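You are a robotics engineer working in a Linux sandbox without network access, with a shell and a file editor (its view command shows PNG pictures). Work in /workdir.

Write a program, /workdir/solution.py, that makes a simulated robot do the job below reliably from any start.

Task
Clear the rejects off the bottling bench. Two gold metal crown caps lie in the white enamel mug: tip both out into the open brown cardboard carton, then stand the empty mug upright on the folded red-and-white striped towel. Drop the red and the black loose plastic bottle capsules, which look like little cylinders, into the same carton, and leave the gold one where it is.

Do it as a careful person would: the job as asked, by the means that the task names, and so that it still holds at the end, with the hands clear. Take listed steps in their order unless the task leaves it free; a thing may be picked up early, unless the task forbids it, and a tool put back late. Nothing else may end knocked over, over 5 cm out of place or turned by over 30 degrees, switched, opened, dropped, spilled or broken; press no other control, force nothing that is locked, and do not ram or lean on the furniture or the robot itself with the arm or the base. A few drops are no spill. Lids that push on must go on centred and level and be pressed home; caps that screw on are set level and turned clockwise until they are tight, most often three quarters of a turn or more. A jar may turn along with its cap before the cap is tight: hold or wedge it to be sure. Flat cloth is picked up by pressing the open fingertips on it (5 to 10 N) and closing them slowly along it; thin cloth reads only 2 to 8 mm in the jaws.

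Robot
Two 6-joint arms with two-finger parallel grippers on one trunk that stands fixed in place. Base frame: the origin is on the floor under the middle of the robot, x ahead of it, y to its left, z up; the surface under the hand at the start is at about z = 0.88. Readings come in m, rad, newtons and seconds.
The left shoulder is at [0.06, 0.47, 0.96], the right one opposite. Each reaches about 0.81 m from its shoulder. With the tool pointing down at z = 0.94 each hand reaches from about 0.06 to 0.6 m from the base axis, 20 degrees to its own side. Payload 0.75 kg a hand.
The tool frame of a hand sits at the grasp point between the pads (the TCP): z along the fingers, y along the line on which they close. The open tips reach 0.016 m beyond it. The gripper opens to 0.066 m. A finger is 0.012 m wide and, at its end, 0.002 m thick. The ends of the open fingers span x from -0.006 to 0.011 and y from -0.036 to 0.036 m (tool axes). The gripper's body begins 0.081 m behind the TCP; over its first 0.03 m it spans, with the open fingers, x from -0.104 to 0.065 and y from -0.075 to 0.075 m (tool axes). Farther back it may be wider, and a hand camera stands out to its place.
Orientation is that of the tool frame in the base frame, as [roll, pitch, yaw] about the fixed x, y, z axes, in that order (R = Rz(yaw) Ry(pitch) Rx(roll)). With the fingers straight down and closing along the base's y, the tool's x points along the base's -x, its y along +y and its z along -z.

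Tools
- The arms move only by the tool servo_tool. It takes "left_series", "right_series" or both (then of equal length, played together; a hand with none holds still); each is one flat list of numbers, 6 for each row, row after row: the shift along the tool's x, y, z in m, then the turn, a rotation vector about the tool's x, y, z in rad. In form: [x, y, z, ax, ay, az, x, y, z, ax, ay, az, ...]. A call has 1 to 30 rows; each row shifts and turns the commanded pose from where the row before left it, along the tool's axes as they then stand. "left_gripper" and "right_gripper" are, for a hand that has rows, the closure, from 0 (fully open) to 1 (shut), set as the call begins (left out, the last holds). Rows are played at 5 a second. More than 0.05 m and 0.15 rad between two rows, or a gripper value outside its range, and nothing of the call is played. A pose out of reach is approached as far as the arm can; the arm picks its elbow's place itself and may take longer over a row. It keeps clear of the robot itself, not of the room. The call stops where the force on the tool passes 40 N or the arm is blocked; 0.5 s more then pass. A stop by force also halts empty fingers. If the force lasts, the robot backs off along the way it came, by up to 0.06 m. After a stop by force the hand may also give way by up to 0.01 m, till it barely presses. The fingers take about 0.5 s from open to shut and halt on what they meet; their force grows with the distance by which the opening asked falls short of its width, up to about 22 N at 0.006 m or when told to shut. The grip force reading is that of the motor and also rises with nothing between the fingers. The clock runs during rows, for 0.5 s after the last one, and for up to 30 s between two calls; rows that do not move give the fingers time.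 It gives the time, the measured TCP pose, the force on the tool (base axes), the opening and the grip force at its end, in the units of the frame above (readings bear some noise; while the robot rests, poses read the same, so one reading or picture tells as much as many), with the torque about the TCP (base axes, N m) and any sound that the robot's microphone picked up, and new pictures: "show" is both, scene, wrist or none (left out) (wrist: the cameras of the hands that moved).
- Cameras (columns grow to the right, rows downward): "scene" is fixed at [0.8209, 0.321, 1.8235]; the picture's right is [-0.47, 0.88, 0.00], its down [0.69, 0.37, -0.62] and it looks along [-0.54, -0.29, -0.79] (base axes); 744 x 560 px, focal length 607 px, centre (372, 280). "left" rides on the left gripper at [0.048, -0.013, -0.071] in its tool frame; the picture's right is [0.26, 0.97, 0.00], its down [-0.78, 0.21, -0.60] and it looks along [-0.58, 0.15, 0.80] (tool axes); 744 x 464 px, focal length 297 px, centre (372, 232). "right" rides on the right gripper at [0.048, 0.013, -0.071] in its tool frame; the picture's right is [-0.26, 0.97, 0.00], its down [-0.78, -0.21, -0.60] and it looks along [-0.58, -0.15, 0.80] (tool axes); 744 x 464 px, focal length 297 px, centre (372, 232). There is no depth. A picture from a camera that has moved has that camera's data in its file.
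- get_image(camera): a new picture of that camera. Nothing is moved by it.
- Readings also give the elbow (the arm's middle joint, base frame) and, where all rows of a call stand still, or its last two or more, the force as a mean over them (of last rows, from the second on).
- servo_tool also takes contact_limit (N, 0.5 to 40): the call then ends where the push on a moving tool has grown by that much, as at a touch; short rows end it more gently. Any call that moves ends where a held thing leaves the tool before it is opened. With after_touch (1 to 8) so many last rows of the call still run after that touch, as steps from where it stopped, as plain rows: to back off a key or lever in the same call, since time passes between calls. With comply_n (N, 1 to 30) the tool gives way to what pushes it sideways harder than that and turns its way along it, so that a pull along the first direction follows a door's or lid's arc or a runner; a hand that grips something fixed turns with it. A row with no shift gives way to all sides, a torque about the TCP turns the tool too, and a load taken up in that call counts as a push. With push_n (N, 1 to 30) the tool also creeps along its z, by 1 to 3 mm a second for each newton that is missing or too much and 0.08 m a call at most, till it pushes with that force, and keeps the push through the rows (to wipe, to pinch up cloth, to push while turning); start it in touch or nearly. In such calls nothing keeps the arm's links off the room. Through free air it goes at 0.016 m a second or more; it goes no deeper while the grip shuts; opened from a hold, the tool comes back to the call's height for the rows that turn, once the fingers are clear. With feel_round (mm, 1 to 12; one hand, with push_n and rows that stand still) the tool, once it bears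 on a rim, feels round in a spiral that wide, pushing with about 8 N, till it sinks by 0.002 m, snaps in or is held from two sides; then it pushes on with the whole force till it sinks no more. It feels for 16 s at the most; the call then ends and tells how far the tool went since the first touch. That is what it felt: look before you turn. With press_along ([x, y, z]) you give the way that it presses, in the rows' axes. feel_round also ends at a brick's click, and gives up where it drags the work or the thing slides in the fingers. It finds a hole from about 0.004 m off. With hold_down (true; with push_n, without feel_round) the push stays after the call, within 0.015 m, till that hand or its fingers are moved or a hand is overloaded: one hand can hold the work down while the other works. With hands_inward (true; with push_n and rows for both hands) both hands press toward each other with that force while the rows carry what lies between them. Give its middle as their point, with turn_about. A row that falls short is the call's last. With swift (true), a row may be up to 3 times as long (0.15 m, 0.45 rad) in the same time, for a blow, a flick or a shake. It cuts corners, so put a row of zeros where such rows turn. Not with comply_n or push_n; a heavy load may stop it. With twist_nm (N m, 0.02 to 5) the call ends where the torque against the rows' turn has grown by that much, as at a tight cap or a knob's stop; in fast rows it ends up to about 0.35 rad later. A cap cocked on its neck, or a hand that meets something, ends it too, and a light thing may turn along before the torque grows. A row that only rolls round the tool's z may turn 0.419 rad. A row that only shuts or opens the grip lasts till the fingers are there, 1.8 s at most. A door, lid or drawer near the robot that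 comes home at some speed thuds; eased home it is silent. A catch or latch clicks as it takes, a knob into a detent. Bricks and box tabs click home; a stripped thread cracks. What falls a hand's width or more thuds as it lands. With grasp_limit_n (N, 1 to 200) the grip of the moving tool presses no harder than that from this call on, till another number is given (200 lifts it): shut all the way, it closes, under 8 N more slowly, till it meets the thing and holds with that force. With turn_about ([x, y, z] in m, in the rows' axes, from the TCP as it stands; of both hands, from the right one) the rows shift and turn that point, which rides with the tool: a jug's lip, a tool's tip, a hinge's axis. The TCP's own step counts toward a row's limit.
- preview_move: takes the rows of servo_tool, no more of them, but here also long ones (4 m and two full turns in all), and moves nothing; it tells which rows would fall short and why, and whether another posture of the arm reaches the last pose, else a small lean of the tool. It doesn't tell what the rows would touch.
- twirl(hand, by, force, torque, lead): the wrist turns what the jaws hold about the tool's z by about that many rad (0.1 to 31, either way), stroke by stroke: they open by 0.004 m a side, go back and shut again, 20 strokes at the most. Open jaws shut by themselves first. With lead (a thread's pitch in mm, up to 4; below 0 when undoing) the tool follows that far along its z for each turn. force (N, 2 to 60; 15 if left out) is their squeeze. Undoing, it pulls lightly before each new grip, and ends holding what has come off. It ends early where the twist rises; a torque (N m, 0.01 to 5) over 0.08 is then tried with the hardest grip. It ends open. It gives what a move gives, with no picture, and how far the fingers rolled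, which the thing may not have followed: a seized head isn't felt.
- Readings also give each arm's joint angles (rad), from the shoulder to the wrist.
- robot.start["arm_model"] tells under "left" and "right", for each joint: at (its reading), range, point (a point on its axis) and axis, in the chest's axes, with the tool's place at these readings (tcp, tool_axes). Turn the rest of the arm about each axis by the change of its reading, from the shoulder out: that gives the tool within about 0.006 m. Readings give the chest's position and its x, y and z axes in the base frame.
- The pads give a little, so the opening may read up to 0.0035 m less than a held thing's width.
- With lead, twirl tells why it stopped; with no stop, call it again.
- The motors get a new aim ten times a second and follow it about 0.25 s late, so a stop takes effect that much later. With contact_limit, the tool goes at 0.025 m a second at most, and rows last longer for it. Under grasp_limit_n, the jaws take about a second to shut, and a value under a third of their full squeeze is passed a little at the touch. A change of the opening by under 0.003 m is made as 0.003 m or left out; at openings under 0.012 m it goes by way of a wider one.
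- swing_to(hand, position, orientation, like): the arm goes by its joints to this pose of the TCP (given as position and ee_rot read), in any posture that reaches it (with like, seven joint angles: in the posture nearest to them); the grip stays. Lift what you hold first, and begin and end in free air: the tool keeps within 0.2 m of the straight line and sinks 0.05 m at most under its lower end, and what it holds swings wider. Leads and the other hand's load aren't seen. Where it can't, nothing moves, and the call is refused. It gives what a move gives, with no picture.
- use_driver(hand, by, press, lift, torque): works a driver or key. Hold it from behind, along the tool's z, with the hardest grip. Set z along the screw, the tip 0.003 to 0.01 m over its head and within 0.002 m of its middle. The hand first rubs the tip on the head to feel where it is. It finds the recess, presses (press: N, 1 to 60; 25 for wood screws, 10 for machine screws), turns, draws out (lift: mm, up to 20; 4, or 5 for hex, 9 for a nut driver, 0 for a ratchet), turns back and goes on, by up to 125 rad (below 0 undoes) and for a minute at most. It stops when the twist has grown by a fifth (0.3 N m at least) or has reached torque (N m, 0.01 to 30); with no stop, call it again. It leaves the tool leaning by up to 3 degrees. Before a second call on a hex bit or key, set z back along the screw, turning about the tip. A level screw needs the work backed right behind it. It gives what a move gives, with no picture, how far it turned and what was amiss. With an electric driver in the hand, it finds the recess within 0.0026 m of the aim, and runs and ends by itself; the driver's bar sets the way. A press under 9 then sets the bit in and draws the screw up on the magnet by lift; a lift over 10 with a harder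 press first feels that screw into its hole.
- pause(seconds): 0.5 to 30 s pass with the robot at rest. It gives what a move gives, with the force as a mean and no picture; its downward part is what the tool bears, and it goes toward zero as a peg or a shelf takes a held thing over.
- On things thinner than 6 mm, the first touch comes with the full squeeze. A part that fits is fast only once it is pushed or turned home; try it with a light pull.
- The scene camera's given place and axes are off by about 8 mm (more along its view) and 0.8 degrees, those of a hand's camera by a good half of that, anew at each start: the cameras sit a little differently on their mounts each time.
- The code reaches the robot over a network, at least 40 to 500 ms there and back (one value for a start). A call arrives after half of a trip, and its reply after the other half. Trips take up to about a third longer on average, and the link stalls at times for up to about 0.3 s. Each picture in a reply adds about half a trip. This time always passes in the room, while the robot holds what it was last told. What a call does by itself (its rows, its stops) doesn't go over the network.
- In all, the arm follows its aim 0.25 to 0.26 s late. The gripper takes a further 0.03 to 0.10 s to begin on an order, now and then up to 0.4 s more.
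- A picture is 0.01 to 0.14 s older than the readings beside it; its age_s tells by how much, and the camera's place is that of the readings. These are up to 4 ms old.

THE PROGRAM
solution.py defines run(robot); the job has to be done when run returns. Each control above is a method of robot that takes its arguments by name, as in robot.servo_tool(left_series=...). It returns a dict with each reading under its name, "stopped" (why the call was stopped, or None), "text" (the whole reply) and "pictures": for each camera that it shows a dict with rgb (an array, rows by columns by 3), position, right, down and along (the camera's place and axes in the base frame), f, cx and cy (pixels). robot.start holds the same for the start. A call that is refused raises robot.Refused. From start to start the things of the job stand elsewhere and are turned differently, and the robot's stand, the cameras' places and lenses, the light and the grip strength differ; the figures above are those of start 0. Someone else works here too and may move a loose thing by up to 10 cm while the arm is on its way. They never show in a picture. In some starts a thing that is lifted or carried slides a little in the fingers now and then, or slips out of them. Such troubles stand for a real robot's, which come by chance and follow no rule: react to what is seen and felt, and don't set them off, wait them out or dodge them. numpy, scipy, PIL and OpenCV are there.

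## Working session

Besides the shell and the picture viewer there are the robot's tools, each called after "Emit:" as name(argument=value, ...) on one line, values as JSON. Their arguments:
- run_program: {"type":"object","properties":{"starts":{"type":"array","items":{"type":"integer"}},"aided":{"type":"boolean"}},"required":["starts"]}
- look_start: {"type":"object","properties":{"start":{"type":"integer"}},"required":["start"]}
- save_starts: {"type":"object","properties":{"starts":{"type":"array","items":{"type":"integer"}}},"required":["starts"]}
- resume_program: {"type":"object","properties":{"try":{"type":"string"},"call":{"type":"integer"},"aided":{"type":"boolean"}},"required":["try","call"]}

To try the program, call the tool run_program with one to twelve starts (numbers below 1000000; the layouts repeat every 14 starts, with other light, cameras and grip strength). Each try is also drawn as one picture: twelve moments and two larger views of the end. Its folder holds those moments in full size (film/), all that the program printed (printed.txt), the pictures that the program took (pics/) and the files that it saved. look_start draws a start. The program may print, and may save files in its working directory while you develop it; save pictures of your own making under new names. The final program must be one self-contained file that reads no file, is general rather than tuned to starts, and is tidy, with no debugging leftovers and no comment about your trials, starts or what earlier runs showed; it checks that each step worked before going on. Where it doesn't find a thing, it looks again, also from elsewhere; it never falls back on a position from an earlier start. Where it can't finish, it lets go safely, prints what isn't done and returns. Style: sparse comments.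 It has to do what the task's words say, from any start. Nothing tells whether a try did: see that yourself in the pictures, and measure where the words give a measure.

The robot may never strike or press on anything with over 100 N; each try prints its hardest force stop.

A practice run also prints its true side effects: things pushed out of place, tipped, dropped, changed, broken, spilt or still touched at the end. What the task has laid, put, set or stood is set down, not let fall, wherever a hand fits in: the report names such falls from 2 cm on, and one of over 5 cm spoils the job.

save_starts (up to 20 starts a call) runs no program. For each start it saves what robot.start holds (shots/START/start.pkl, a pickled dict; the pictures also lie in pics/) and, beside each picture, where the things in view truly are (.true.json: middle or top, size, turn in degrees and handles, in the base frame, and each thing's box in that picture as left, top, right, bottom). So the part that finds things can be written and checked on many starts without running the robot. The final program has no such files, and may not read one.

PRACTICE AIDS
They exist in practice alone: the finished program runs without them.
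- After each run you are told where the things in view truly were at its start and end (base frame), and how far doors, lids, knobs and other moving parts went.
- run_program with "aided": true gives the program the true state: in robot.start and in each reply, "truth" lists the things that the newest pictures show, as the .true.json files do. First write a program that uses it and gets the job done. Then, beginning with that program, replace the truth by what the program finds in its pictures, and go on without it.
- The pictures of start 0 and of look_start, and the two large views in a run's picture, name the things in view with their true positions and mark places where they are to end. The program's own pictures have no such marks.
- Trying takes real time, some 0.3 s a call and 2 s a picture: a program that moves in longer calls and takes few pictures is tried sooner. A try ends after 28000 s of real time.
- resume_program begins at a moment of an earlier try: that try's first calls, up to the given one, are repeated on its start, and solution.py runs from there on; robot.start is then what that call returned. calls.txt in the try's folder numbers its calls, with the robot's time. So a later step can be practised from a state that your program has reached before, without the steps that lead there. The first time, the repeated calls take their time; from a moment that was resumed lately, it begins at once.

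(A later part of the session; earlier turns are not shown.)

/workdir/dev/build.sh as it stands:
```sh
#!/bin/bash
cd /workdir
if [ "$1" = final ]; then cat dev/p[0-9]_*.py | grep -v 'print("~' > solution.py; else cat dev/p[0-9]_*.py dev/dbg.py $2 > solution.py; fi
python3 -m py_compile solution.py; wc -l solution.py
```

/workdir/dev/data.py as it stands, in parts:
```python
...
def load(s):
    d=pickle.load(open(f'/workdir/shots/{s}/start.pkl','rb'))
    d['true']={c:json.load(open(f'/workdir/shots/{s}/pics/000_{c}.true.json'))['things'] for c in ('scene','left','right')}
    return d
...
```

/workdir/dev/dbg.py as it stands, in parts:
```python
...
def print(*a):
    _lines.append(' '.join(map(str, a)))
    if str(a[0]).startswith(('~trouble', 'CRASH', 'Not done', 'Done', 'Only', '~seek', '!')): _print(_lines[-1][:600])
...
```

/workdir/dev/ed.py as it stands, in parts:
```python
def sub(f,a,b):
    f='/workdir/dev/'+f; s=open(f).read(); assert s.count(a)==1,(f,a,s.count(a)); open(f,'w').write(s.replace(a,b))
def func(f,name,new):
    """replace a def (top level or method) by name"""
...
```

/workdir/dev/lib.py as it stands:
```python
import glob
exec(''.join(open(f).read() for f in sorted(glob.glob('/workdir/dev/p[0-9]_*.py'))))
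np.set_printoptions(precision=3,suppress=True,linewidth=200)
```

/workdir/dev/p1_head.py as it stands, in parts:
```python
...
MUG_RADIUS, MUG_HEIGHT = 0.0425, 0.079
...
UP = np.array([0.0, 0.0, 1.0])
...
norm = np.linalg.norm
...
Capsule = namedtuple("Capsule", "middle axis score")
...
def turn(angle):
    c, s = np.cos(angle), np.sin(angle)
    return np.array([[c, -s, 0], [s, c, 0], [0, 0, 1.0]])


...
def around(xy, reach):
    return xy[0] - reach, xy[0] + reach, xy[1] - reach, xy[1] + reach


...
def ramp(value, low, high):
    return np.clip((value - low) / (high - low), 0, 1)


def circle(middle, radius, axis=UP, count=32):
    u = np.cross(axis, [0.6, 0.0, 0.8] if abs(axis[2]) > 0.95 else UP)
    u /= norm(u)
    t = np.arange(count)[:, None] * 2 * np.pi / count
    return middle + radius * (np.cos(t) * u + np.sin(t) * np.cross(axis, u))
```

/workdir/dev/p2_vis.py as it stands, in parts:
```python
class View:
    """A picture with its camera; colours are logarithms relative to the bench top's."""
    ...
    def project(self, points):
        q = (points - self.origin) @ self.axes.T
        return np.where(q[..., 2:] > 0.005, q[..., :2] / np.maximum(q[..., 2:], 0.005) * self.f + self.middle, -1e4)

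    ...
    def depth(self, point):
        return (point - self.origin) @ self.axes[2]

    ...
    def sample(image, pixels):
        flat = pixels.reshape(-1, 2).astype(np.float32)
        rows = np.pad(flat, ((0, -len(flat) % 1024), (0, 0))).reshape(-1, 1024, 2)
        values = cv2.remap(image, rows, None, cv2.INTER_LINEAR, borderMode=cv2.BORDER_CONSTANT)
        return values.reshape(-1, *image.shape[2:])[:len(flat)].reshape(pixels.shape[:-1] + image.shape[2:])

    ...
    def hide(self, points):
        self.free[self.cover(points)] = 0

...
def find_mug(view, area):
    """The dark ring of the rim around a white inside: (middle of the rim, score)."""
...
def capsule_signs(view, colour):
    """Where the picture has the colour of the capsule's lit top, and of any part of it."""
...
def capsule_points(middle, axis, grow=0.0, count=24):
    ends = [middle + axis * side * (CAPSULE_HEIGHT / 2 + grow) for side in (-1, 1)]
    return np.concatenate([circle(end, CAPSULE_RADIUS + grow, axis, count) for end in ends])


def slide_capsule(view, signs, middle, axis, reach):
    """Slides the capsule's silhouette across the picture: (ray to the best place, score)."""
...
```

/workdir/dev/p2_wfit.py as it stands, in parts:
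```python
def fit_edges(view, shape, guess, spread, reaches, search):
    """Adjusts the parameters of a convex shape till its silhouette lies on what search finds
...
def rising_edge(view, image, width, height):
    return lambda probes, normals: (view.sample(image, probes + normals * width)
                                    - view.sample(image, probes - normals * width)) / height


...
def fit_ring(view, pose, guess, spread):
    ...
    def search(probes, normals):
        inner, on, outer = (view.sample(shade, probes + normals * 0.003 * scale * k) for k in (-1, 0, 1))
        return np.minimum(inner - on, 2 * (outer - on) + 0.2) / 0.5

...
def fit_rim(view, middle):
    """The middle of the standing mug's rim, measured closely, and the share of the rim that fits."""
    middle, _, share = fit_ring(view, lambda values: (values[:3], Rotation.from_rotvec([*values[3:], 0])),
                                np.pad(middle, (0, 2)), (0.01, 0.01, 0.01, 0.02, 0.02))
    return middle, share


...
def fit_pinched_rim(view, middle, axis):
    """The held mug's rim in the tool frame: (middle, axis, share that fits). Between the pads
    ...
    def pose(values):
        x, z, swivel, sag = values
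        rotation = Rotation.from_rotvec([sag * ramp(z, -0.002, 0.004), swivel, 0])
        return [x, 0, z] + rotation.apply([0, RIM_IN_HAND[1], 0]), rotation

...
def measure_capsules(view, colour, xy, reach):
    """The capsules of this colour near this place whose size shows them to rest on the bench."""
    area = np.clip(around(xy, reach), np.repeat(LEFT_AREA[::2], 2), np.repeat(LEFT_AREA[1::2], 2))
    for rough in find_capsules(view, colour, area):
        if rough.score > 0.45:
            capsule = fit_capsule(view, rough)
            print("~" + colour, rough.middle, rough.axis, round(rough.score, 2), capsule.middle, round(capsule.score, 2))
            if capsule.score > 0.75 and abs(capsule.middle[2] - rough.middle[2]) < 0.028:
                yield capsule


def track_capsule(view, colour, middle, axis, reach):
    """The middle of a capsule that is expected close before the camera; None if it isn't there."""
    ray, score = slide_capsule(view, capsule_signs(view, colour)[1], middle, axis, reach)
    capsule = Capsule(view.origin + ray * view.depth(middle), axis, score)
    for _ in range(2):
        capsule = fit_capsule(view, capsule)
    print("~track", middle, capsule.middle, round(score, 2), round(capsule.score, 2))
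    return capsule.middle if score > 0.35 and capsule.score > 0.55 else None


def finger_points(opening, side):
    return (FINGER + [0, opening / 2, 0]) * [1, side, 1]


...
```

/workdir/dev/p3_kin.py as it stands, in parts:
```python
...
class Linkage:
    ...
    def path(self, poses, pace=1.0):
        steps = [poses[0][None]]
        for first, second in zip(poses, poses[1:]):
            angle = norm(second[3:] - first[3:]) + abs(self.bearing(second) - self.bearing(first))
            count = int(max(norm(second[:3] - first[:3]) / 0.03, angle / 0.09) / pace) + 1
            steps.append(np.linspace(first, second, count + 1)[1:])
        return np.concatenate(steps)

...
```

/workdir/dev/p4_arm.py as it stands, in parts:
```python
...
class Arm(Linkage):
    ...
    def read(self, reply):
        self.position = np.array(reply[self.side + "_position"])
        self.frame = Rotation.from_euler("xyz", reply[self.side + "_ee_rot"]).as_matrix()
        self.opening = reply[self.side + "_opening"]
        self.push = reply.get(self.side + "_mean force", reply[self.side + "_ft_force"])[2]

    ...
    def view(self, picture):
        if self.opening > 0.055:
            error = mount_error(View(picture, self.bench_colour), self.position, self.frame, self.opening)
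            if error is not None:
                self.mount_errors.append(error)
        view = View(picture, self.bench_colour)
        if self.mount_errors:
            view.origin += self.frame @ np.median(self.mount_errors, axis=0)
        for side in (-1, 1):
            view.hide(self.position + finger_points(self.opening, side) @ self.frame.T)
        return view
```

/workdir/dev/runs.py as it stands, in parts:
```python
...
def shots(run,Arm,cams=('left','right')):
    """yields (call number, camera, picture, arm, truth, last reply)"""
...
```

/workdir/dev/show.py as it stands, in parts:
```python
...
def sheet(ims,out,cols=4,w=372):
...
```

View /tmp/a.png

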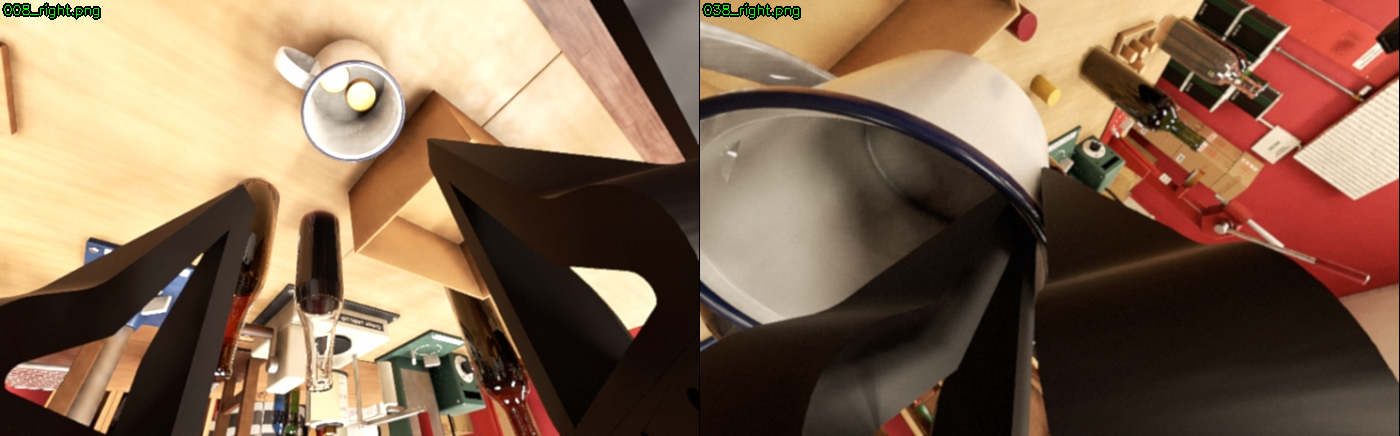

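```bash
cd /workdir; cat > dev/t_ring2.py <<'E'
import sys,re; sys.path.insert(0,'/workdir/dev')
import lib; from lib import *; from runs import *
lib.print=lambda *a:None
D=pickle.load(open('/tmp/ring.pkl','rb'))
def mk(d):
    run,n,c,kind,g,f,o,ax,bc,pos,fr,op=d
    v=View(pic(f),bc); v.origin,v.axes=o,ax
    for s in (-1,1): v.hide(pos+finger_points(op,s)@fr.T)
    return v
P={}
def fit_ring(view, pose, guess, spread):
    scale = view.f / view.depth(pose(guess)[0])
    shade = cv2.GaussianBlur(view.colour[..., 0]+P['k']*(view.red-view.blue), (0, 0), max(0.0008 * scale, 0.5))
    ring = circle(0, MUG_RADIUS, count=64)
    def shape(values):
        middle, rotation = pose(values)
        return middle + rotation.apply(ring)
    def search(probes, normals):
        inner, on, outer = (view.sample(shade, probes + normals * 0.003 * scale * k) for k in (-1, 0, 1))
        return np.minimum(inner - on, 2 * (outer - on) + P['o']) / P['f']
    reaches = np.array([0.01, 0.006, 0.004, 0.003]) * scale
    values, share = fit_edges(view, shape, guess, np.array(spread), reaches, search)
    return *pose(values), share
lib.fit_ring=fit_ring
V=[dict(k=0,o=.2,f=.5),dict(k=0,o=.2,f=.3),dict(k=1,o=.2,f=.5),dict(k=1,o=.2,f=.35),dict(k=2,o=.3,f=.6)]
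if __name__=='__main__':
  R=[]
  for d in D[int(sys.argv[1])::2]:
    run,n,c,kind,g,f,o,ax,bc,pos,fr,op=d; v=mk(d); res=[]
    if kind=='held':
        v.origin,v.axes=(o-pos)@fr,ax@fr
        for p in V:
            P.update(p); m,a,s=fit_pinched_rim(v,g[:3],g[3:]); res.append((m,s))
        R.append((run,n,kind,g[:3],1,res))
    elif kind=='mug':
        for p in V:
            P.update(p); res.append(fit_rim(v,g+[0.003,-0.002,0.003]))
        R.append((run,n,kind,g,1,res))
    elif op>0.05:
        t=pos+fr@[-0.02,0,0.17]
        rim,score=find_mug(v,around(t,0.16))
        if rim is None: continue
        for p in V:
            P.update(p); res.append(fit_rim(v,rim))
        R.append((run,n,c,rim,score,res))
  pickle.dump(R,open(f'/tmp/R{sys.argv[1]}.pkl','wb'))
E
cat > dev/t_ring3.py <<'E'
import pickle,numpy as np
np.set_printoptions(precision=2,suppress=True,linewidth=200)
R=sum([pickle.load(open(f'/tmp/R{i}.pkl','rb')) for i in (0,1)],[])
for kind in ('mug','held'):
    X=[r for r in R if r[2]==kind]; S=np.array([[s for m,s in r[5]] for r in X]); E=np.array([[np.linalg.norm(m-r[3])*1000 for m,s in r[5]] for r in X])
    print(kind,len(X)); print(np.percentile(S,[0,2,10,50],axis=0)); print(np.percentile(E,[50,90,98,100],axis=0))
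    print([(X[i][0][-3:],X[i][1]) for i in np.argsort(S[:,3])[:6]],[(X[i][0][-3:],X[i][1]) for i in np.argsort(-E[:,3])[:6]])
X=[r for r in R if r[2] in('left','right')]
X.sort(key=lambda r:-r[4]); print(len(X))
for r in X[:12]: print(r[0][-3:],r[1],r[2],r[3],round(r[4],2),np.array([s for m,s in r[5]]))
S=np.array([[s for m,s in r[5]] for r in X if r[4]<0.4]); print(np.percentile(S,[50,90,98,100],axis=0))
E
export OMP_NUM_THREADS=1 OPENBLAS_NUM_THREADS=1; time (python3 dev/t_ring2.py 0 & python3 dev/t_ring2.py 1; wait); python3 dev/t_ring3.py
```

```text
mug 221
[[0.37 0.69 0.32 0.55 0.22]
 [0.43 0.74 0.46 0.66 0.32]
 [0.54 0.8  0.56 0.78 0.45]
 [0.9  0.97 0.96 0.99 0.95]]
[[ 0.51  0.55  1.44  1.47  2.27]
 [ 0.75  1.02  8.94  9.7  10.61]
 [ 1.01  2.08 11.06 11.44 14.03]
 [13.37 23.35 25.3  25.38 27.92]]
[('303', 14), ('303', 12), ('405', 66), ('405', 110), ('311', 12), ('405', 128)] [('303', 16), ('405', 110), ('405', 100), ('405', 66), ('405', 60), ('405', 32)]
held 113
[[0.44 0.5  0.65 0.69 0.7 ]
 [0.65 0.7  0.76 0.78 0.76]
 [0.74 0.78 0.84 0.86 0.89]
 [0.86 0.9  0.94 0.94 0.94]]
[[ 0.41  0.42  0.46  0.45  0.46]
 [ 1.43  1.42  2.16  1.97  2.16]
 [10.76 10.82 11.08 10.95 11.43]
 [36.74 36.05 36.35 36.42 36.57]]
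[('403', 33), ('215', 18), ('403', 30), ('215', 30), ('403', 18), ('215', 27)] [('205', 35), ('205', 32), ('205', 22), ('210', 22), ('211', 31), ('404', 28)]
190
311 45 left [ 0.39 -0.16  0.98] 0.91 [0.97 1.   0.98 1.   0.95]
311 114 left [ 0.39 -0.16  0.98] 0.91 [0.95 1.   0.97 1.   0.94]
403 69 left [0.48 0.29 0.98] 0.58 [0.31 0.46 0.24 0.49 0.3 ]
309 99 left [0.58 0.29 0.98] 0.52 [0.29 0.28 0.14 0.21 0.19]
211 84 left [0.59 0.29 0.98] 0.51 [0.21 0.24 0.15 0.2  0.19]
201 90 left [0.62 0.09 0.97] 0.49 [0.68 0.79 0.73 0.75 0.67]
202 63 left [0.49 0.26 0.97] 0.48 [0.67 0.77 0.73 0.68 0.49]
404 99 left [0.52 0.32 0.98] 0.47 [0.62 0.   0.51 0.6  0.5 ]
300 87 left [0.55 0.41 0.97] 0.46 [0.37 0.44 0.33 0.37 0.24]
212 72 left [0.43 0.23 0.95] 0.46 [0.05 0.2  0.32 0.46 0.46]
308 90 left [0.63 0.39 0.95] 0.45 [0.24 0.47 0.64 0.67 0.45]
204 93 left [0.47 0.28 0.97] 0.44 [0.73 0.77 0.69 0.76 0.37]
[[0.22 0.29 0.22 0.29 0.21]
 [0.53 0.56 0.46 0.52 0.43]
 [0.69 0.72 0.71 0.8  0.72]
 [1.   1.   0.87 1.   0.95]]
real	1m31.119s
user	2m54.204s
sys	0m0.450s
```

```bash
cd /workdir; cat > /tmp/x.py <<'E'
import sys; sys.path.insert(0,'/workdir/dev')
from t_ring2 import *; from show import sheet
R=sum([pickle.load(open(f'/tmp/R{i}.pkl','rb')) for i in (0,1)],[])
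X=[r for r in R if r[2]=='mug']; X.sort(key=lambda r:-np.linalg.norm(r[5][1][0]-r[3]))
ims=[]
for r in X[:6]:
    print(r[0],r[1],r[3],r[5][:2])
    d=[d for d in D if d[0]==r[0] and d[1]==r[1]][0]; v=mk(d); im=cv2.imread(d[5])
    for m,col in ((r[3],(0,255,0)),(r[5][1][0],(0,0,255))):
        for p in v.project(circle(m,MUG_RADIUS,count=40)): cv2.circle(im,(int(p[0]),int(p[1])),2,col,-1)
    ims.append((r[0][-3:]+' %d'%r[1],im))
sheet(ims[:2],'/tmp/a.png',2,700)
E
python3 /tmp/x.py; sed -n 8,32p runs/022_start303/log.txt | cut -c1-150
```

```text
runs/022_start303 16 [ 0.454 -0.262  0.98 ] [(array([ 0.448, -0.266,  0.988]), 0.3698490262031555), (array([ 0.446, -0.267,  1.001]), 0.7036269903182983)]
runs/023_start405 68 [ 0.405 -0.068  0.962] [(array([ 0.415, -0.068,  0.954]), 0.5667472252478967), (array([ 0.415, -0.068,  0.954]), 0.7570409171188934)]
runs/023_start405 102 [ 0.405 -0.068  0.962] [(array([ 0.415, -0.068,  0.954]), 0.582880147298177), (array([ 0.414, -0.067,  0.955]), 0.7421305807013261)]
runs/023_start405 34 [ 0.406 -0.068  0.961] [(array([ 0.415, -0.068,  0.954]), 0.5068186735495542), (array([ 0.415, -0.068,  0.954]), 0.750210918957674)]
runs/023_start405 60 [ 0.405 -0.076  0.967] [(array([ 0.405, -0.075,  0.966]), 0.47240270749487057), (array([ 0.406, -0.075,  0.965]), 0.7652991709083018)]
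runs/023_start405 110 [ 0.403 -0.072  0.971] [(array([ 0.403, -0.072,  0.971]), 0.4362306594848633), (array([ 0.404, -0.072,  0.969]), 0.6985337575276692)]
  #5 t=11.4 r n=4 p=[0.2054, -0.5712, 1.1289] F=[9.4, -5.0, 7.6] op=0.0659 q=[ 1.85  0.01  1.86 -0.01]  
  #6 get_image {'camera': 'right'} 
~seek mug [ 0.22 -0.58]
  #7 t=13.1 r n=3 p=[0.2654, -0.5786, 1.1401] F=[-7.1, 3.5, -8.6] op=0.0659 q=[ 1.74  0.    1.75 -0.  ]  
  #8 get_image {'camera': 'scene'} 
~survey Box(xy=array([ 0.474, -0.541]), yaw=0.8901179185171081, score=0.6408206224441528) [[0.652, 0.194], [0.664, -0.242], [0.664, 0.538], [0.66, -0.
  #9 t=16.6 r n=4 p=[0.2075, -0.5726, 1.1283] F=[9.0, -3.9, 7.5] op=0.0659 q=[ 1.85  0.    1.85 -0.01]  
  #10 get_image {'camera': 'right'} 
~seek mug [ 0.22  -0.582]
  #11 t=20.6 r n=15 p=[0.2814, -0.3133, 1.1279] F=[-8.6, -6.8, -9.6] op=0.0659 q=[ 1.63 -0.01  1.78  0.  ]  
  #12 get_image {'camera': 'right'} 
~mug [ 0.456 -0.261  0.964] 0.57 0.47 [ 0.233 -0.332  1.207]
~seek mug (0.3, -0.3)
  #13 t=22.6 r n=5 p=[0.399, -0.3077, 1.1301] F=[-14.1, -6.7, -11.9] op=0.0659 q=[ 1.22 -0.01  1.83  0.  ]  
  #14 get_image {'camera': 'right'} 
~mug [ 0.457 -0.261  0.96 ] 0.53 0.44 [ 0.348 -0.318  1.21 ]
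~seek mug (0.42, -0.3)
  #15 t=24.6 r n=5 p=[0.4903, -0.3173, 1.1253] F=[-17.8, -5.5, -10.9] op=0.0659 q=[ 1.   -0.    1.71 -0.  ]  
  #16 get_image {'camera': 'right'} 
~mug [ 0.454 -0.262  0.98 ] 0.57 0.47 [ 0.426 -0.326  1.197]
~seek mug (0.54, -0.3)
  #17 t=27.7 r n=10 p=[0.286, -0.4604, 1.1254] F=[12.2, 1.6, 6.1] op=0.0659 q=[1.76 0.   1.8  0.  ]  
  #18 get_image {'camera': 'right'} 
~seek mug (0.3, -0.46)
  #19 t=29.7 r n=5 p=[0.4002, -0.4606, 1.1325] F=[-13.3, -0.2, -10.7] op=0.0659 q=[ 1.37  0.    1.81 -0.  ]  
```

View /tmp/a.png

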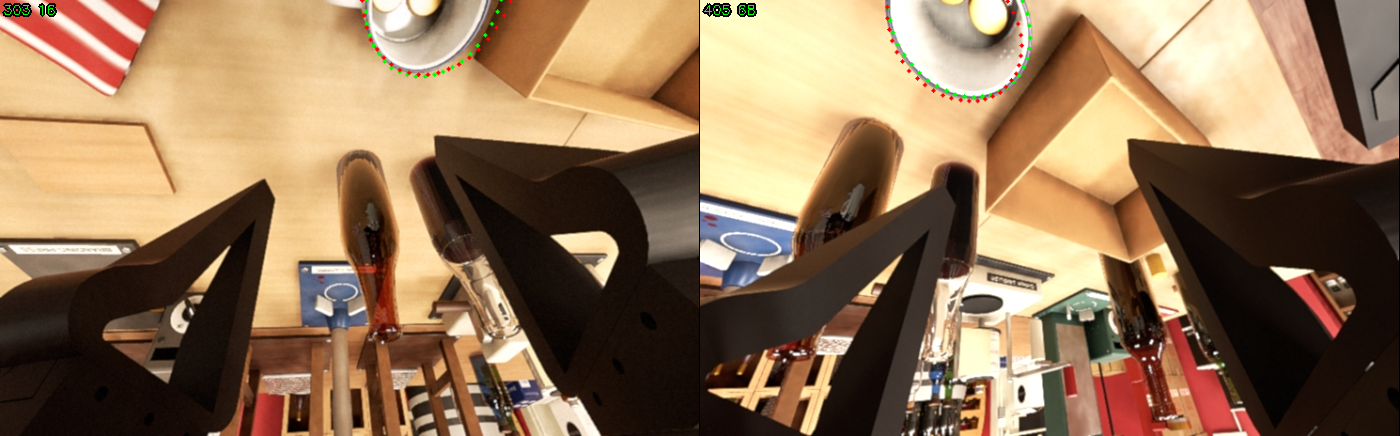

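```bash
cd /workdir; cat dev/ed.py; python3 - <<'E'
import sys; sys.path.insert(0,'dev')
from ed import *
sub('dev/p2_wfit.py','2 * (outer - on) + 0.2) / 0.5','2 * (outer - on) + 0.2) / 0.3')
E
grep -n "/ 0.3" dev/p2_wfit.py
cat > dev/t_cf.py <<'E'
import sys,re; sys.path.insert(0,'/workdir/dev')
import lib; from lib import *; from runs import *
lib.print=lambda *a:None
D=pickle.load(open('/tmp/tr.pkl','rb'))
def mk(d):
    run,n,col,kind,g,f,o,ax,bc,pos,fr,op=d
    v=View(pic(f),bc); v.origin,v.axes=o,ax
    for s in (-1,1): v.hide(pos+finger_points(op,s)@fr.T)
    return v
P={}
def fit_capsule(view, capsule):
    scale, lying = view.f / view.depth(capsule.middle), capsule.axis[2] < 0.5
    points = capsule_points(0, capsule.axis)
    def shape(values):
        return values[:3] + Rotation.from_rotvec(values[3:]).apply(points)
    w=max(0.0008 * scale, 1.2)
    bright = rising_edge(view, np.exp(view.light), w, 0.15)
    signs=P['signs']
    ends=rising_edge(view,-signs,1.5*w,1)
    def search(p,n):
        if P['m']==0: return bright(p,n)
        inner=view.sample(signs,p-n*2.5*w)
        if P['m']==1: return bright(p,n)*(0.3+0.7*inner)
        if P['m']==2: return np.maximum(bright(p,n),0.7*ends(p,n))*(0.3+0.7*inner)
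        if P['m']==3: return np.maximum(np.minimum(bright(p,n),1.5),0.7*ends(p,n))*inner
    spread = np.array([0.01, 0.01, 0.01, 0.07, 0.07, 0.3 if lying else 0.01])
    values, share = fit_edges(view, shape, np.pad(capsule.middle, (0, 3)), spread,
                              np.array([0.008, 0.005, 0.003, 0.002]) * scale, search)
    return Capsule(values[:3], turn(values[5]) @ capsule.axis, share)
if __name__=='__main__':
  R=[]
  for d in D[int(sys.argv[1])::2]:
    run,n,col,kind,g=d[:5]; v=mk(d); P['signs']=capsule_signs(v,col)[1]; res=[]
    if kind=='track':
        ray,score=slide_capsule(v,P['signs'],g,UP,0.02); c0=Capsule(v.origin+ray*v.depth(g),UP,score)
    else: c0=Capsule(g,UP,1)
    for m in range(4):
        P['m']=m; c=c0
        for _ in range(2 if kind=='track' else 1): c=fit_capsule(v,c)
        res.append((c.middle,c.score))
    R.append((run,n,col,kind,g,res))
  pickle.dump(R,open(f'/tmp/R{sys.argv[1]}.pkl','wb'))
E
cat > dev/t_cf2.py <<'E'
import pickle,numpy as np
np.set_printoptions(precision=2,suppress=True,linewidth=200)
R=sum([pickle.load(open(f'/tmp/R{i}.pkl','rb')) for i in (0,1)],[])
for col in ('red','black'):
  for kind in ('find','track'):
    X=[r for r in R if r[2:4]==(col,kind)]; S=np.array([[s for m,s in r[5]] for r in X]); E=np.array([[np.linalg.norm(m-r[5][0][0])*1000 for m,s in r[5]] for r in X])
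    print(col,kind,len(X)); print(np.percentile(S,[0,5,50],axis=0).T.round(2).tolist()); print(np.percentile(E,[50,90,100],axis=0).T.round(1).tolist())
    print([(X[i][0][-3:],X[i][1]) for i in np.argsort(S[:,2])[:4]],[(X[i][0][-3:],X[i][1]) for i in np.argsort(-E[:,2])[:4]])
E
export OMP_NUM_THREADS=1 OPENBLAS_NUM_THREADS=1; time (python3 dev/t_cf.py 0 & python3 dev/t_cf.py 1; wait); python3 dev/t_cf2.py
```

```text
def sub(f,a,b):
    f='/workdir/dev/'+f; s=open(f).read(); assert s.count(a)==1,(f,a,s.count(a)); open(f,'w').write(s.replace(a,b))
def func(f,name,new):
    """replace a def (top level or method) by name"""
    import re
    f='/workdir/dev/'+f; L=open(f).read().split('\n')
    i=[k for k,l in enumerate(L) if re.match(r'( {4})?def '+name+r'\(',l)]; assert len(i)==1,(name,i); i=i[0]
    ind=len(L[i])-len(L[i].lstrip()); j=i+1
    while j<len(L) and (not L[j].strip() or len(L[j])-len(L[j].lstrip())>ind): j+=1
    while not L[j-1].strip(): j-=1
    L[i:j]=new.strip('\n').split('\n') if new else []
    open(f,'w').write('\n'.join(L))
red find 44
[[0.83, 0.84, 1.0], [0.8, 0.81, 0.99], [0.85, 0.89, 0.99], [0.82, 0.86, 0.99]]
[[0.0, 0.0, 0.0], [1.7, 4.9, 6.5], [1.7, 5.0, 6.5], [5.2, 11.3, 15.3]]
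[('204', 56), ('303', 86), ('205', 62), ('303', 66)] [('402', 61), ('400', 57), ('212', 66), ('213', 64)]
red track 117
[[0.63, 0.77, 0.89], [0.71, 0.82, 0.91], [0.8, 0.85, 0.94], [0.74, 0.84, 0.95]]
[[0.0, 0.0, 0.0], [0.6, 2.9, 19.5], [0.7, 2.8, 19.3], [1.8, 5.1, 20.5]]
[('205', 67), ('205', 69), ('207', 61), ('211', 61)] [('300', 69), ('202', 68), ('205', 69), ('205', 67)]
black find 43
[[0.28, 0.99, 1.0], [0.03, 0.86, 1.0], [0.03, 0.86, 1.0], [0.03, 0.5, 0.97]]
[[0.0, 0.0, 0.0], [3.1, 5.9, 31.9], [3.1, 5.9, 28.3], [10.8, 17.8, 68.0]]
[('208', 95), ('208', 91), ('303', 120), ('402', 90)] [('208', 95), ('208', 91), ('402', 90), ('405', 213)]
black track 114
[[0.84, 0.87, 1.0], [0.76, 0.86, 0.99], [0.81, 0.86, 0.99], [0.66, 0.78, 0.97]]
[[0.0, 0.0, 0.0], [0.6, 2.3, 6.5], [0.6, 2.3, 6.5], [2.7, 7.4, 10.1]]
[('205', 93), ('311', 98), ('301', 93), ('213', 102)] [('404', 107), ('205', 93), ('311', 98), ('306', 104)]Traceback (most recent call last):
  File "<stdin>", line 3, in <module>
  File "/workdir/dev/ed.py", line 2, in sub
    f='/workdir/dev/'+f; s=open(f).read(); assert s.count(a)==1,(f,a,s.count(a)); open(f,'w').write(s.replace(a,b))
                           ~~~~^^^
FileNotFoundError: [Errno 2] No such file or directory: '/workdir/dev/dev/p2_wfit.py'

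real	0m23.747s
user	0m46.768s
sys	0m0.199s
```

```bash
cd /workdir; python3 - <<'E'
import sys; sys.path.insert(0,'dev')
from ed import *
sub('p2_wfit.py','2 * (outer - on) + 0.2) / 0.5','2 * (outer - on) + 0.2) / 0.3')
sub('t_cf.py',"if P['m']==3: return np.maximum(np.minimum(bright(p,n),1.5),0.7*ends(p,n))*inner","if P['m']==3: return np.maximum(bright(p,n),0.7*ends(p,n))*(0.3+0.7*ramp(view.sample(signs,p-n*3.5*w),0,0.4))")
E
export OMP_NUM_THREADS=1 OPENBLAS_NUM_THREADS=1; (python3 dev/t_cf.py 0 & python3 dev/t_cf.py 1; wait); python3 dev/t_cf2.py
cat > /tmp/x.py <<'E'
import sys; sys.path.insert(0,'/workdir/dev')
from t_cf import *; from show import sheet
R=sum([pickle.load(open(f'/tmp/R{i}.pkl','rb')) for i in (0,1)],[])
X=[r for r in R if r[3]=='track']; X.sort(key=lambda r:-np.linalg.norm(r[5][3][0]-r[5][0][0]))
ims=[]
for r in X[:6]:
    d=[d for d in D if d[0]==r[0] and d[1]==r[1]][0]; v=mk(d); im=cv2.imread(d[5])
    print(r[0][-3:],r[1],r[4],r[5][0],r[5][3])
    for m,col in ((r[5][0][0],(0,255,0)),(r[5][3][0],(255,255,0))):
        cv2.polylines(im,[cv2.convexHull(np.int32(v.project(capsule_points(m,UP))))],True,col,1)
    u,w=np.int32(v.project(r[5][0][0])); u=np.clip(u,160,584); w=np.clip(w,100,364)
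    ims.append((r[0][-3:]+' %d'%r[1],im[w-100:w+100,u-160:u+160]))
sheet(ims,'/tmp/a.png',3,400)
E
python3 /tmp/x.py
```

```text
red find 44
[[0.83, 0.84, 1.0], [0.8, 0.81, 0.99], [0.85, 0.89, 0.99], [0.85, 0.9, 1.0]]
[[0.0, 0.0, 0.0], [1.7, 4.9, 6.5], [1.7, 5.0, 6.5], [0.1, 0.7, 1.6]]
[('204', 56), ('303', 86), ('205', 62), ('303', 66)] [('402', 61), ('400', 57), ('212', 66), ('213', 64)]
red track 117
[[0.63, 0.77, 0.89], [0.71, 0.82, 0.91], [0.8, 0.85, 0.94], [0.72, 0.81, 0.95]]
[[0.0, 0.0, 0.0], [0.6, 2.9, 19.5], [0.7, 2.8, 19.3], [0.1, 0.5, 14.9]]
[('205', 67), ('205', 69), ('207', 61), ('211', 61)] [('300', 69), ('202', 68), ('205', 69), ('205', 67)]
black find 43
[[0.28, 0.99, 1.0], [0.03, 0.86, 1.0], [0.03, 0.86, 1.0], [0.1, 0.99, 1.0]]
[[0.0, 0.0, 0.0], [3.1, 5.9, 31.9], [3.1, 5.9, 28.3], [0.1, 3.1, 24.3]]
[('208', 95), ('208', 91), ('303', 120), ('402', 90)] [('208', 95), ('208', 91), ('402', 90), ('405', 213)]
black track 114
[[0.84, 0.87, 1.0], [0.76, 0.86, 0.99], [0.81, 0.86, 0.99], [0.81, 0.86, 1.0]]
[[0.0, 0.0, 0.0], [0.6, 2.3, 6.5], [0.6, 2.3, 6.5], [0.0, 0.5, 6.5]]
[('205', 93), ('311', 98), ('301', 93), ('213', 102)] [('404', 107), ('205', 93), ('311', 98), ('306', 104)]
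300 69 [0.405 0.41  0.907] (array([0.407, 0.412, 0.914]), 0.6272316614786784) (array([0.416, 0.409, 0.902]), 0.7240158081054687)
202 68 [0.416 0.409 0.901] (array([0.414, 0.411, 0.907]), 0.6549802780151367) (array([0.42 , 0.409, 0.905]), 0.7317816416422526)
404 107 [0.5   0.349 0.897] (array([0.499, 0.343, 0.9  ]), 0.9583333333333334) (array([0.503, 0.342, 0.895]), 0.9342257181803385)
311 98 [0.408 0.323 0.902] (array([0.41 , 0.332, 0.904]), 0.8532450220606349) (array([0.413, 0.331, 0.9  ]), 0.8622891678769364)
213 102 [0.408 0.323 0.903] (array([0.409, 0.332, 0.904]), 0.8972796838260392) (array([0.414, 0.33 , 0.901]), 0.824246322899534)
306 104 [0.5   0.349 0.896] (array([0.5  , 0.343, 0.899]), 0.9483887354532877) (array([0.503, 0.342, 0.897]), 0.975)
```

View /tmp/a.png

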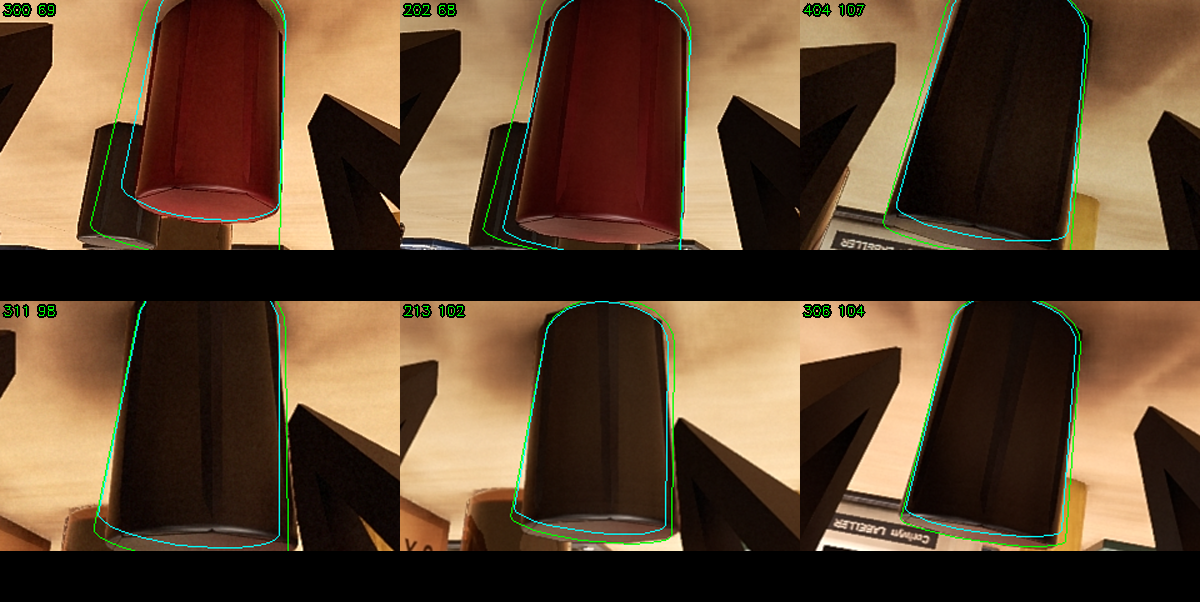

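```bash
cd /workdir; python3 - <<'E'
import sys; sys.path.insert(0,'dev')
from ed import *
sub('t_cf.py',"if P['m']==3: return np.maximum(bright(p,n),0.7*ends(p,n))*(0.3+0.7*ramp(view.sample(signs,p-n*3.5*w),0,0.4))","if P['m']==3: return np.maximum(bright(p,n),0.8*ends(p,n))*ramp(view.sample(signs,p-n*3.5*w),0,0.4)")
sub('t_cf.py',"if P['m']==2: return np.maximum(bright(p,n),0.7*ends(p,n))*(0.3+0.7*inner)","if P['m']==2: return np.maximum(bright(p,n),0.8*ends(p,n))*ramp(view.sample(signs,p-n*3.5*w),-0.03,0.4)")
E
export OMP_NUM_THREADS=1 OPENBLAS_NUM_THREADS=1; (python3 dev/t_cf.py 0 & python3 dev/t_cf.py 1; wait); python3 dev/t_cf2.py | head -8
sed -i "s/r\[3\]=='track'\]/r[2]=='red']/" /tmp/x.py; python3 /tmp/x.py
```

```text
red find 44
[[0.83, 0.84, 1.0], [0.8, 0.81, 0.99], [0.85, 0.95, 1.0], [0.85, 0.94, 1.0]]
[[0.0, 0.0, 0.0], [1.7, 4.9, 6.5], [0.1, 0.8, 1.8], [0.1, 0.8, 1.8]]
[('204', 56), ('303', 86), ('401', 64), ('205', 62)] [('401', 62), ('311', 59), ('401', 64), ('205', 59)]
red track 117
[[0.63, 0.77, 0.89], [0.71, 0.82, 0.91], [0.75, 0.83, 0.96], [0.75, 0.83, 0.96]]
[[0.0, 0.0, 0.0], [0.6, 2.9, 19.5], [0.1, 0.7, 17.8], [0.1, 0.7, 17.8]]
[('216', 67), ('205', 69), ('202', 68), ('310', 73)] [('300', 69), ('202', 68), ('205', 69), ('205', 67)]
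300 69 [0.405 0.41  0.907] (array([0.407, 0.412, 0.914]), 0.6272316614786784) (array([0.421, 0.408, 0.903]), 0.8659282684326172)
202 68 [0.416 0.409 0.901] (array([0.414, 0.411, 0.907]), 0.6549802780151367) (array([0.422, 0.408, 0.904]), 0.7844212849934896)
205 67 [0.473 0.282 0.904] (array([0.473, 0.283, 0.909]), 0.8166666666666667) (array([0.475, 0.282, 0.904]), 0.8261536916097005)
205 69 [0.473 0.282 0.905] (array([0.473, 0.282, 0.909]), 0.8160700480143229) (array([0.475, 0.282, 0.904]), 0.7588373819986979)
216 67 [0.417 0.409 0.9  ] (array([0.42 , 0.409, 0.905]), 0.6950496673583985) (array([0.423, 0.408, 0.903]), 0.7539919535319011)
211 57 [0.368 0.229 0.905] (array([0.37 , 0.226, 0.907]), 0.8707825342814127) (array([0.371, 0.224, 0.905]), 0.9310867945353191)
```

View /tmp/a.png

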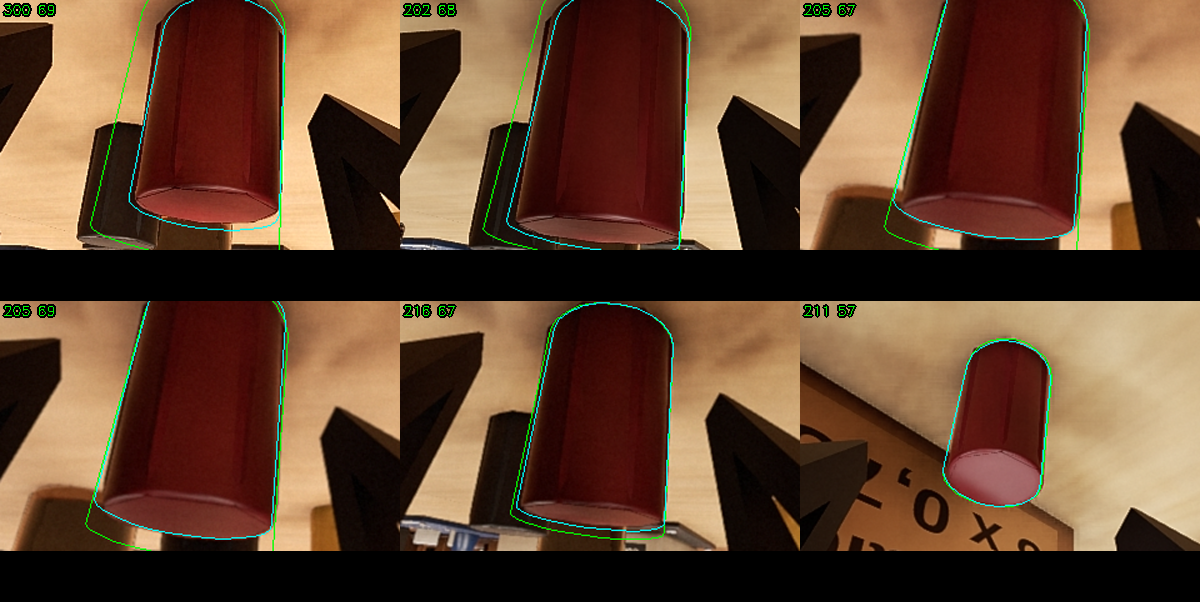

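```bash
cd /workdir; python3 - <<'E'
import sys; sys.path.insert(0,'dev')
from ed import *
func('p2_wfit.py','fit_capsule','''
def fit_capsule(view, colour, capsule):
    """The capsule, measured closely; its score is the share of the silhouette that fits."""
    scale, lying = view.f / view.depth(capsule.middle), capsule.axis[2] < 0.5
    points, signs = capsule_points(0, capsule.axis), capsule_signs(view, colour)[1]
    width = max(0.0008 * scale, 1.2)
    brighter, paler = rising_edge(view, np.exp(view.light), width, 0.15), rising_edge(view, -signs, 1.5 * width, 1.25)

    def shape(values):
        return values[:3] + Rotation.from_rotvec(values[3:]).apply(points)

    def end_of_colour(probes, normals):
        inside = ramp(view.sample(signs, probes - normals * 3.5 * width), 0, 0.4)
        return np.maximum(brighter(probes, normals), paler(probes, normals)) * inside

    spread = np.array([0.01, 0.01, 0.01, 0.07, 0.07, 0.3 if lying else 0.01])
    reaches = np.array([0.008, 0.005, 0.003, 0.002]) * scale
    values, share = fit_edges(view, shape, np.pad(capsule.middle, (0, 3)), spread, reaches,
                              brighter if colour == "black" else end_of_colour)
    return Capsule(values[:3], turn(values[5]) @ capsule.axis, share)
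''')
sub('p2_wfit.py','capsule = fit_capsule(view, rough)','capsule = fit_capsule(view, colour, rough)')
sub('p2_wfit.py','capsule = fit_capsule(view, capsule)','capsule = fit_capsule(view, colour, capsule)')
E
cat > /tmp/x.py <<'E'
import sys,re; sys.path.insert(0,'/workdir/dev')
import lib; from lib import *; from runs import *
lib.print=lambda *a:None
N=[];bad=[]
me=lib.mount_error
for run in sorted(glob.glob('runs/01[89]*')+glob.glob('runs/02[23]*')):
    rec={'left':[],'right':[]}
    for n,c,p,arm,t,l in shots(run,Arm):
        if not rec[c]: rec[c]+=[(0,None,e) for e in arm.mount_errors]
        k=len(arm.mount_errors); v=arm.view(p)
        if len(arm.mount_errors)>k: rec[c].append((n,p['file'],arm.mount_errors[-1]))
    for c in rec:
        E=np.array([r[2] for r in rec[c]])*1000; m=np.median(E,axis=0); N.append([len(E),norm(m),*m,rec[c][0][0]==0])
        for r,e in zip(rec[c],E):
            if norm(e-m)>3: print(run[-3:],c,r[0],r[1],e.round(),m.round())
N=np.array(N); print(np.percentile(N,[0,10,50,90,100],axis=0).round(1))
E
python3 /tmp/x.py
```

```text
300 left 62 runs/022_start300/pics/075_left.png [  0.  -5. -19.] [-7.  5.  2.]
303 right 10 runs/022_start303/pics/012_right.png [  4.  -1. -11.] [  5.   1. -14.]
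305 right 6 runs/022_start305/pics/008_right.png [ 11.  -3. -19.] [  8.  -1. -10.]
310 left 68 runs/022_start310/pics/085_left.png [  6.  -7. -20.] [-1.  2. -3.]
401 left 56 runs/023_start401/pics/072_left.png [ 3. -6. -9.] [ 0. -5. -7.]
[[  1.    1.1  -8.3  -5.8 -14.6   0. ]
 [  3.    2.3  -4.7  -2.8  -8.4   0. ]
 [  5.    5.5  -0.2   0.6  -0.3   1. ]
 [ 11.   11.2   5.3   5.    4.3   1. ]
 [ 48.   18.3  10.9   9.   11.6   1. ]]
```

```bash
cd /workdir; python3 - <<'E'
import sys; sys.path.insert(0,'dev')
from ed import *
sub('p4_arm.py','''            view.origin += self.frame @ np.median(self.mount_errors, axis=0)
''','''            errors = np.array(self.mount_errors)
            view.origin += self.frame @ min(errors, key=lambda e: norm(errors - e, axis=1).sum() + norm(e) / 2)
''')
E
dev/build.sh final; awk 'length>120{print FILENAME": "FNR": "length}' dev/p[0-9]_*.py | grep -v XXXX; python3 - <<'E'
import ast,re,collections
s=open('/workdir/solution.py').read(); t=ast.parse(s)
names=[n.name for n in ast.walk(t) if isinstance(n,(ast.FunctionDef,ast.ClassDef))]+[x.id for n in t.body if isinstance(n,ast.Assign) for tt in n.targets for x in ast.walk(tt) if isinstance(x,ast.Name)]
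print([n for n in names if len(re.findall(r'\b'+n+r'\b',s))<2])
for f in ast.walk(t):
    if isinstance(f,ast.FunctionDef):
        st={x.id for x in ast.walk(f) if isinstance(x,ast.Name) and isinstance(x.ctx,ast.Store)}|{a.arg for a in f.args.args}
        ld={x.id for x in ast.walk(f) if isinstance(x,ast.Name) and isinstance(x.ctx,ast.Load)}
        if st-ld-{'_','self'}: print(f.name,st-ld-{'_'})
at=collections.Counter((x.attr,type(x.ctx).__name__) for x in ast.walk(t) if isinstance(x,ast.Attribute))
print([a for a,c in at if c=='Store' and (a,'Load') not in at])
E
```

```text
1372 solution.py
dev/p2_vis.py: 291: 124
dev/p2_wfit.py: 152: 121
dev/p3_kin.py: 93: 122
dev/p5_room.py: 88: 129
dev/p5_room.py: 92: 127
dev/p6_job.py: 57: 126
dev/p6_job.py: 318: 124
dev/p6_job.py: 325: 129
dev/p6_job.py: 351: 124
dev/p6_job.py: 352: 124
[]
[]
```

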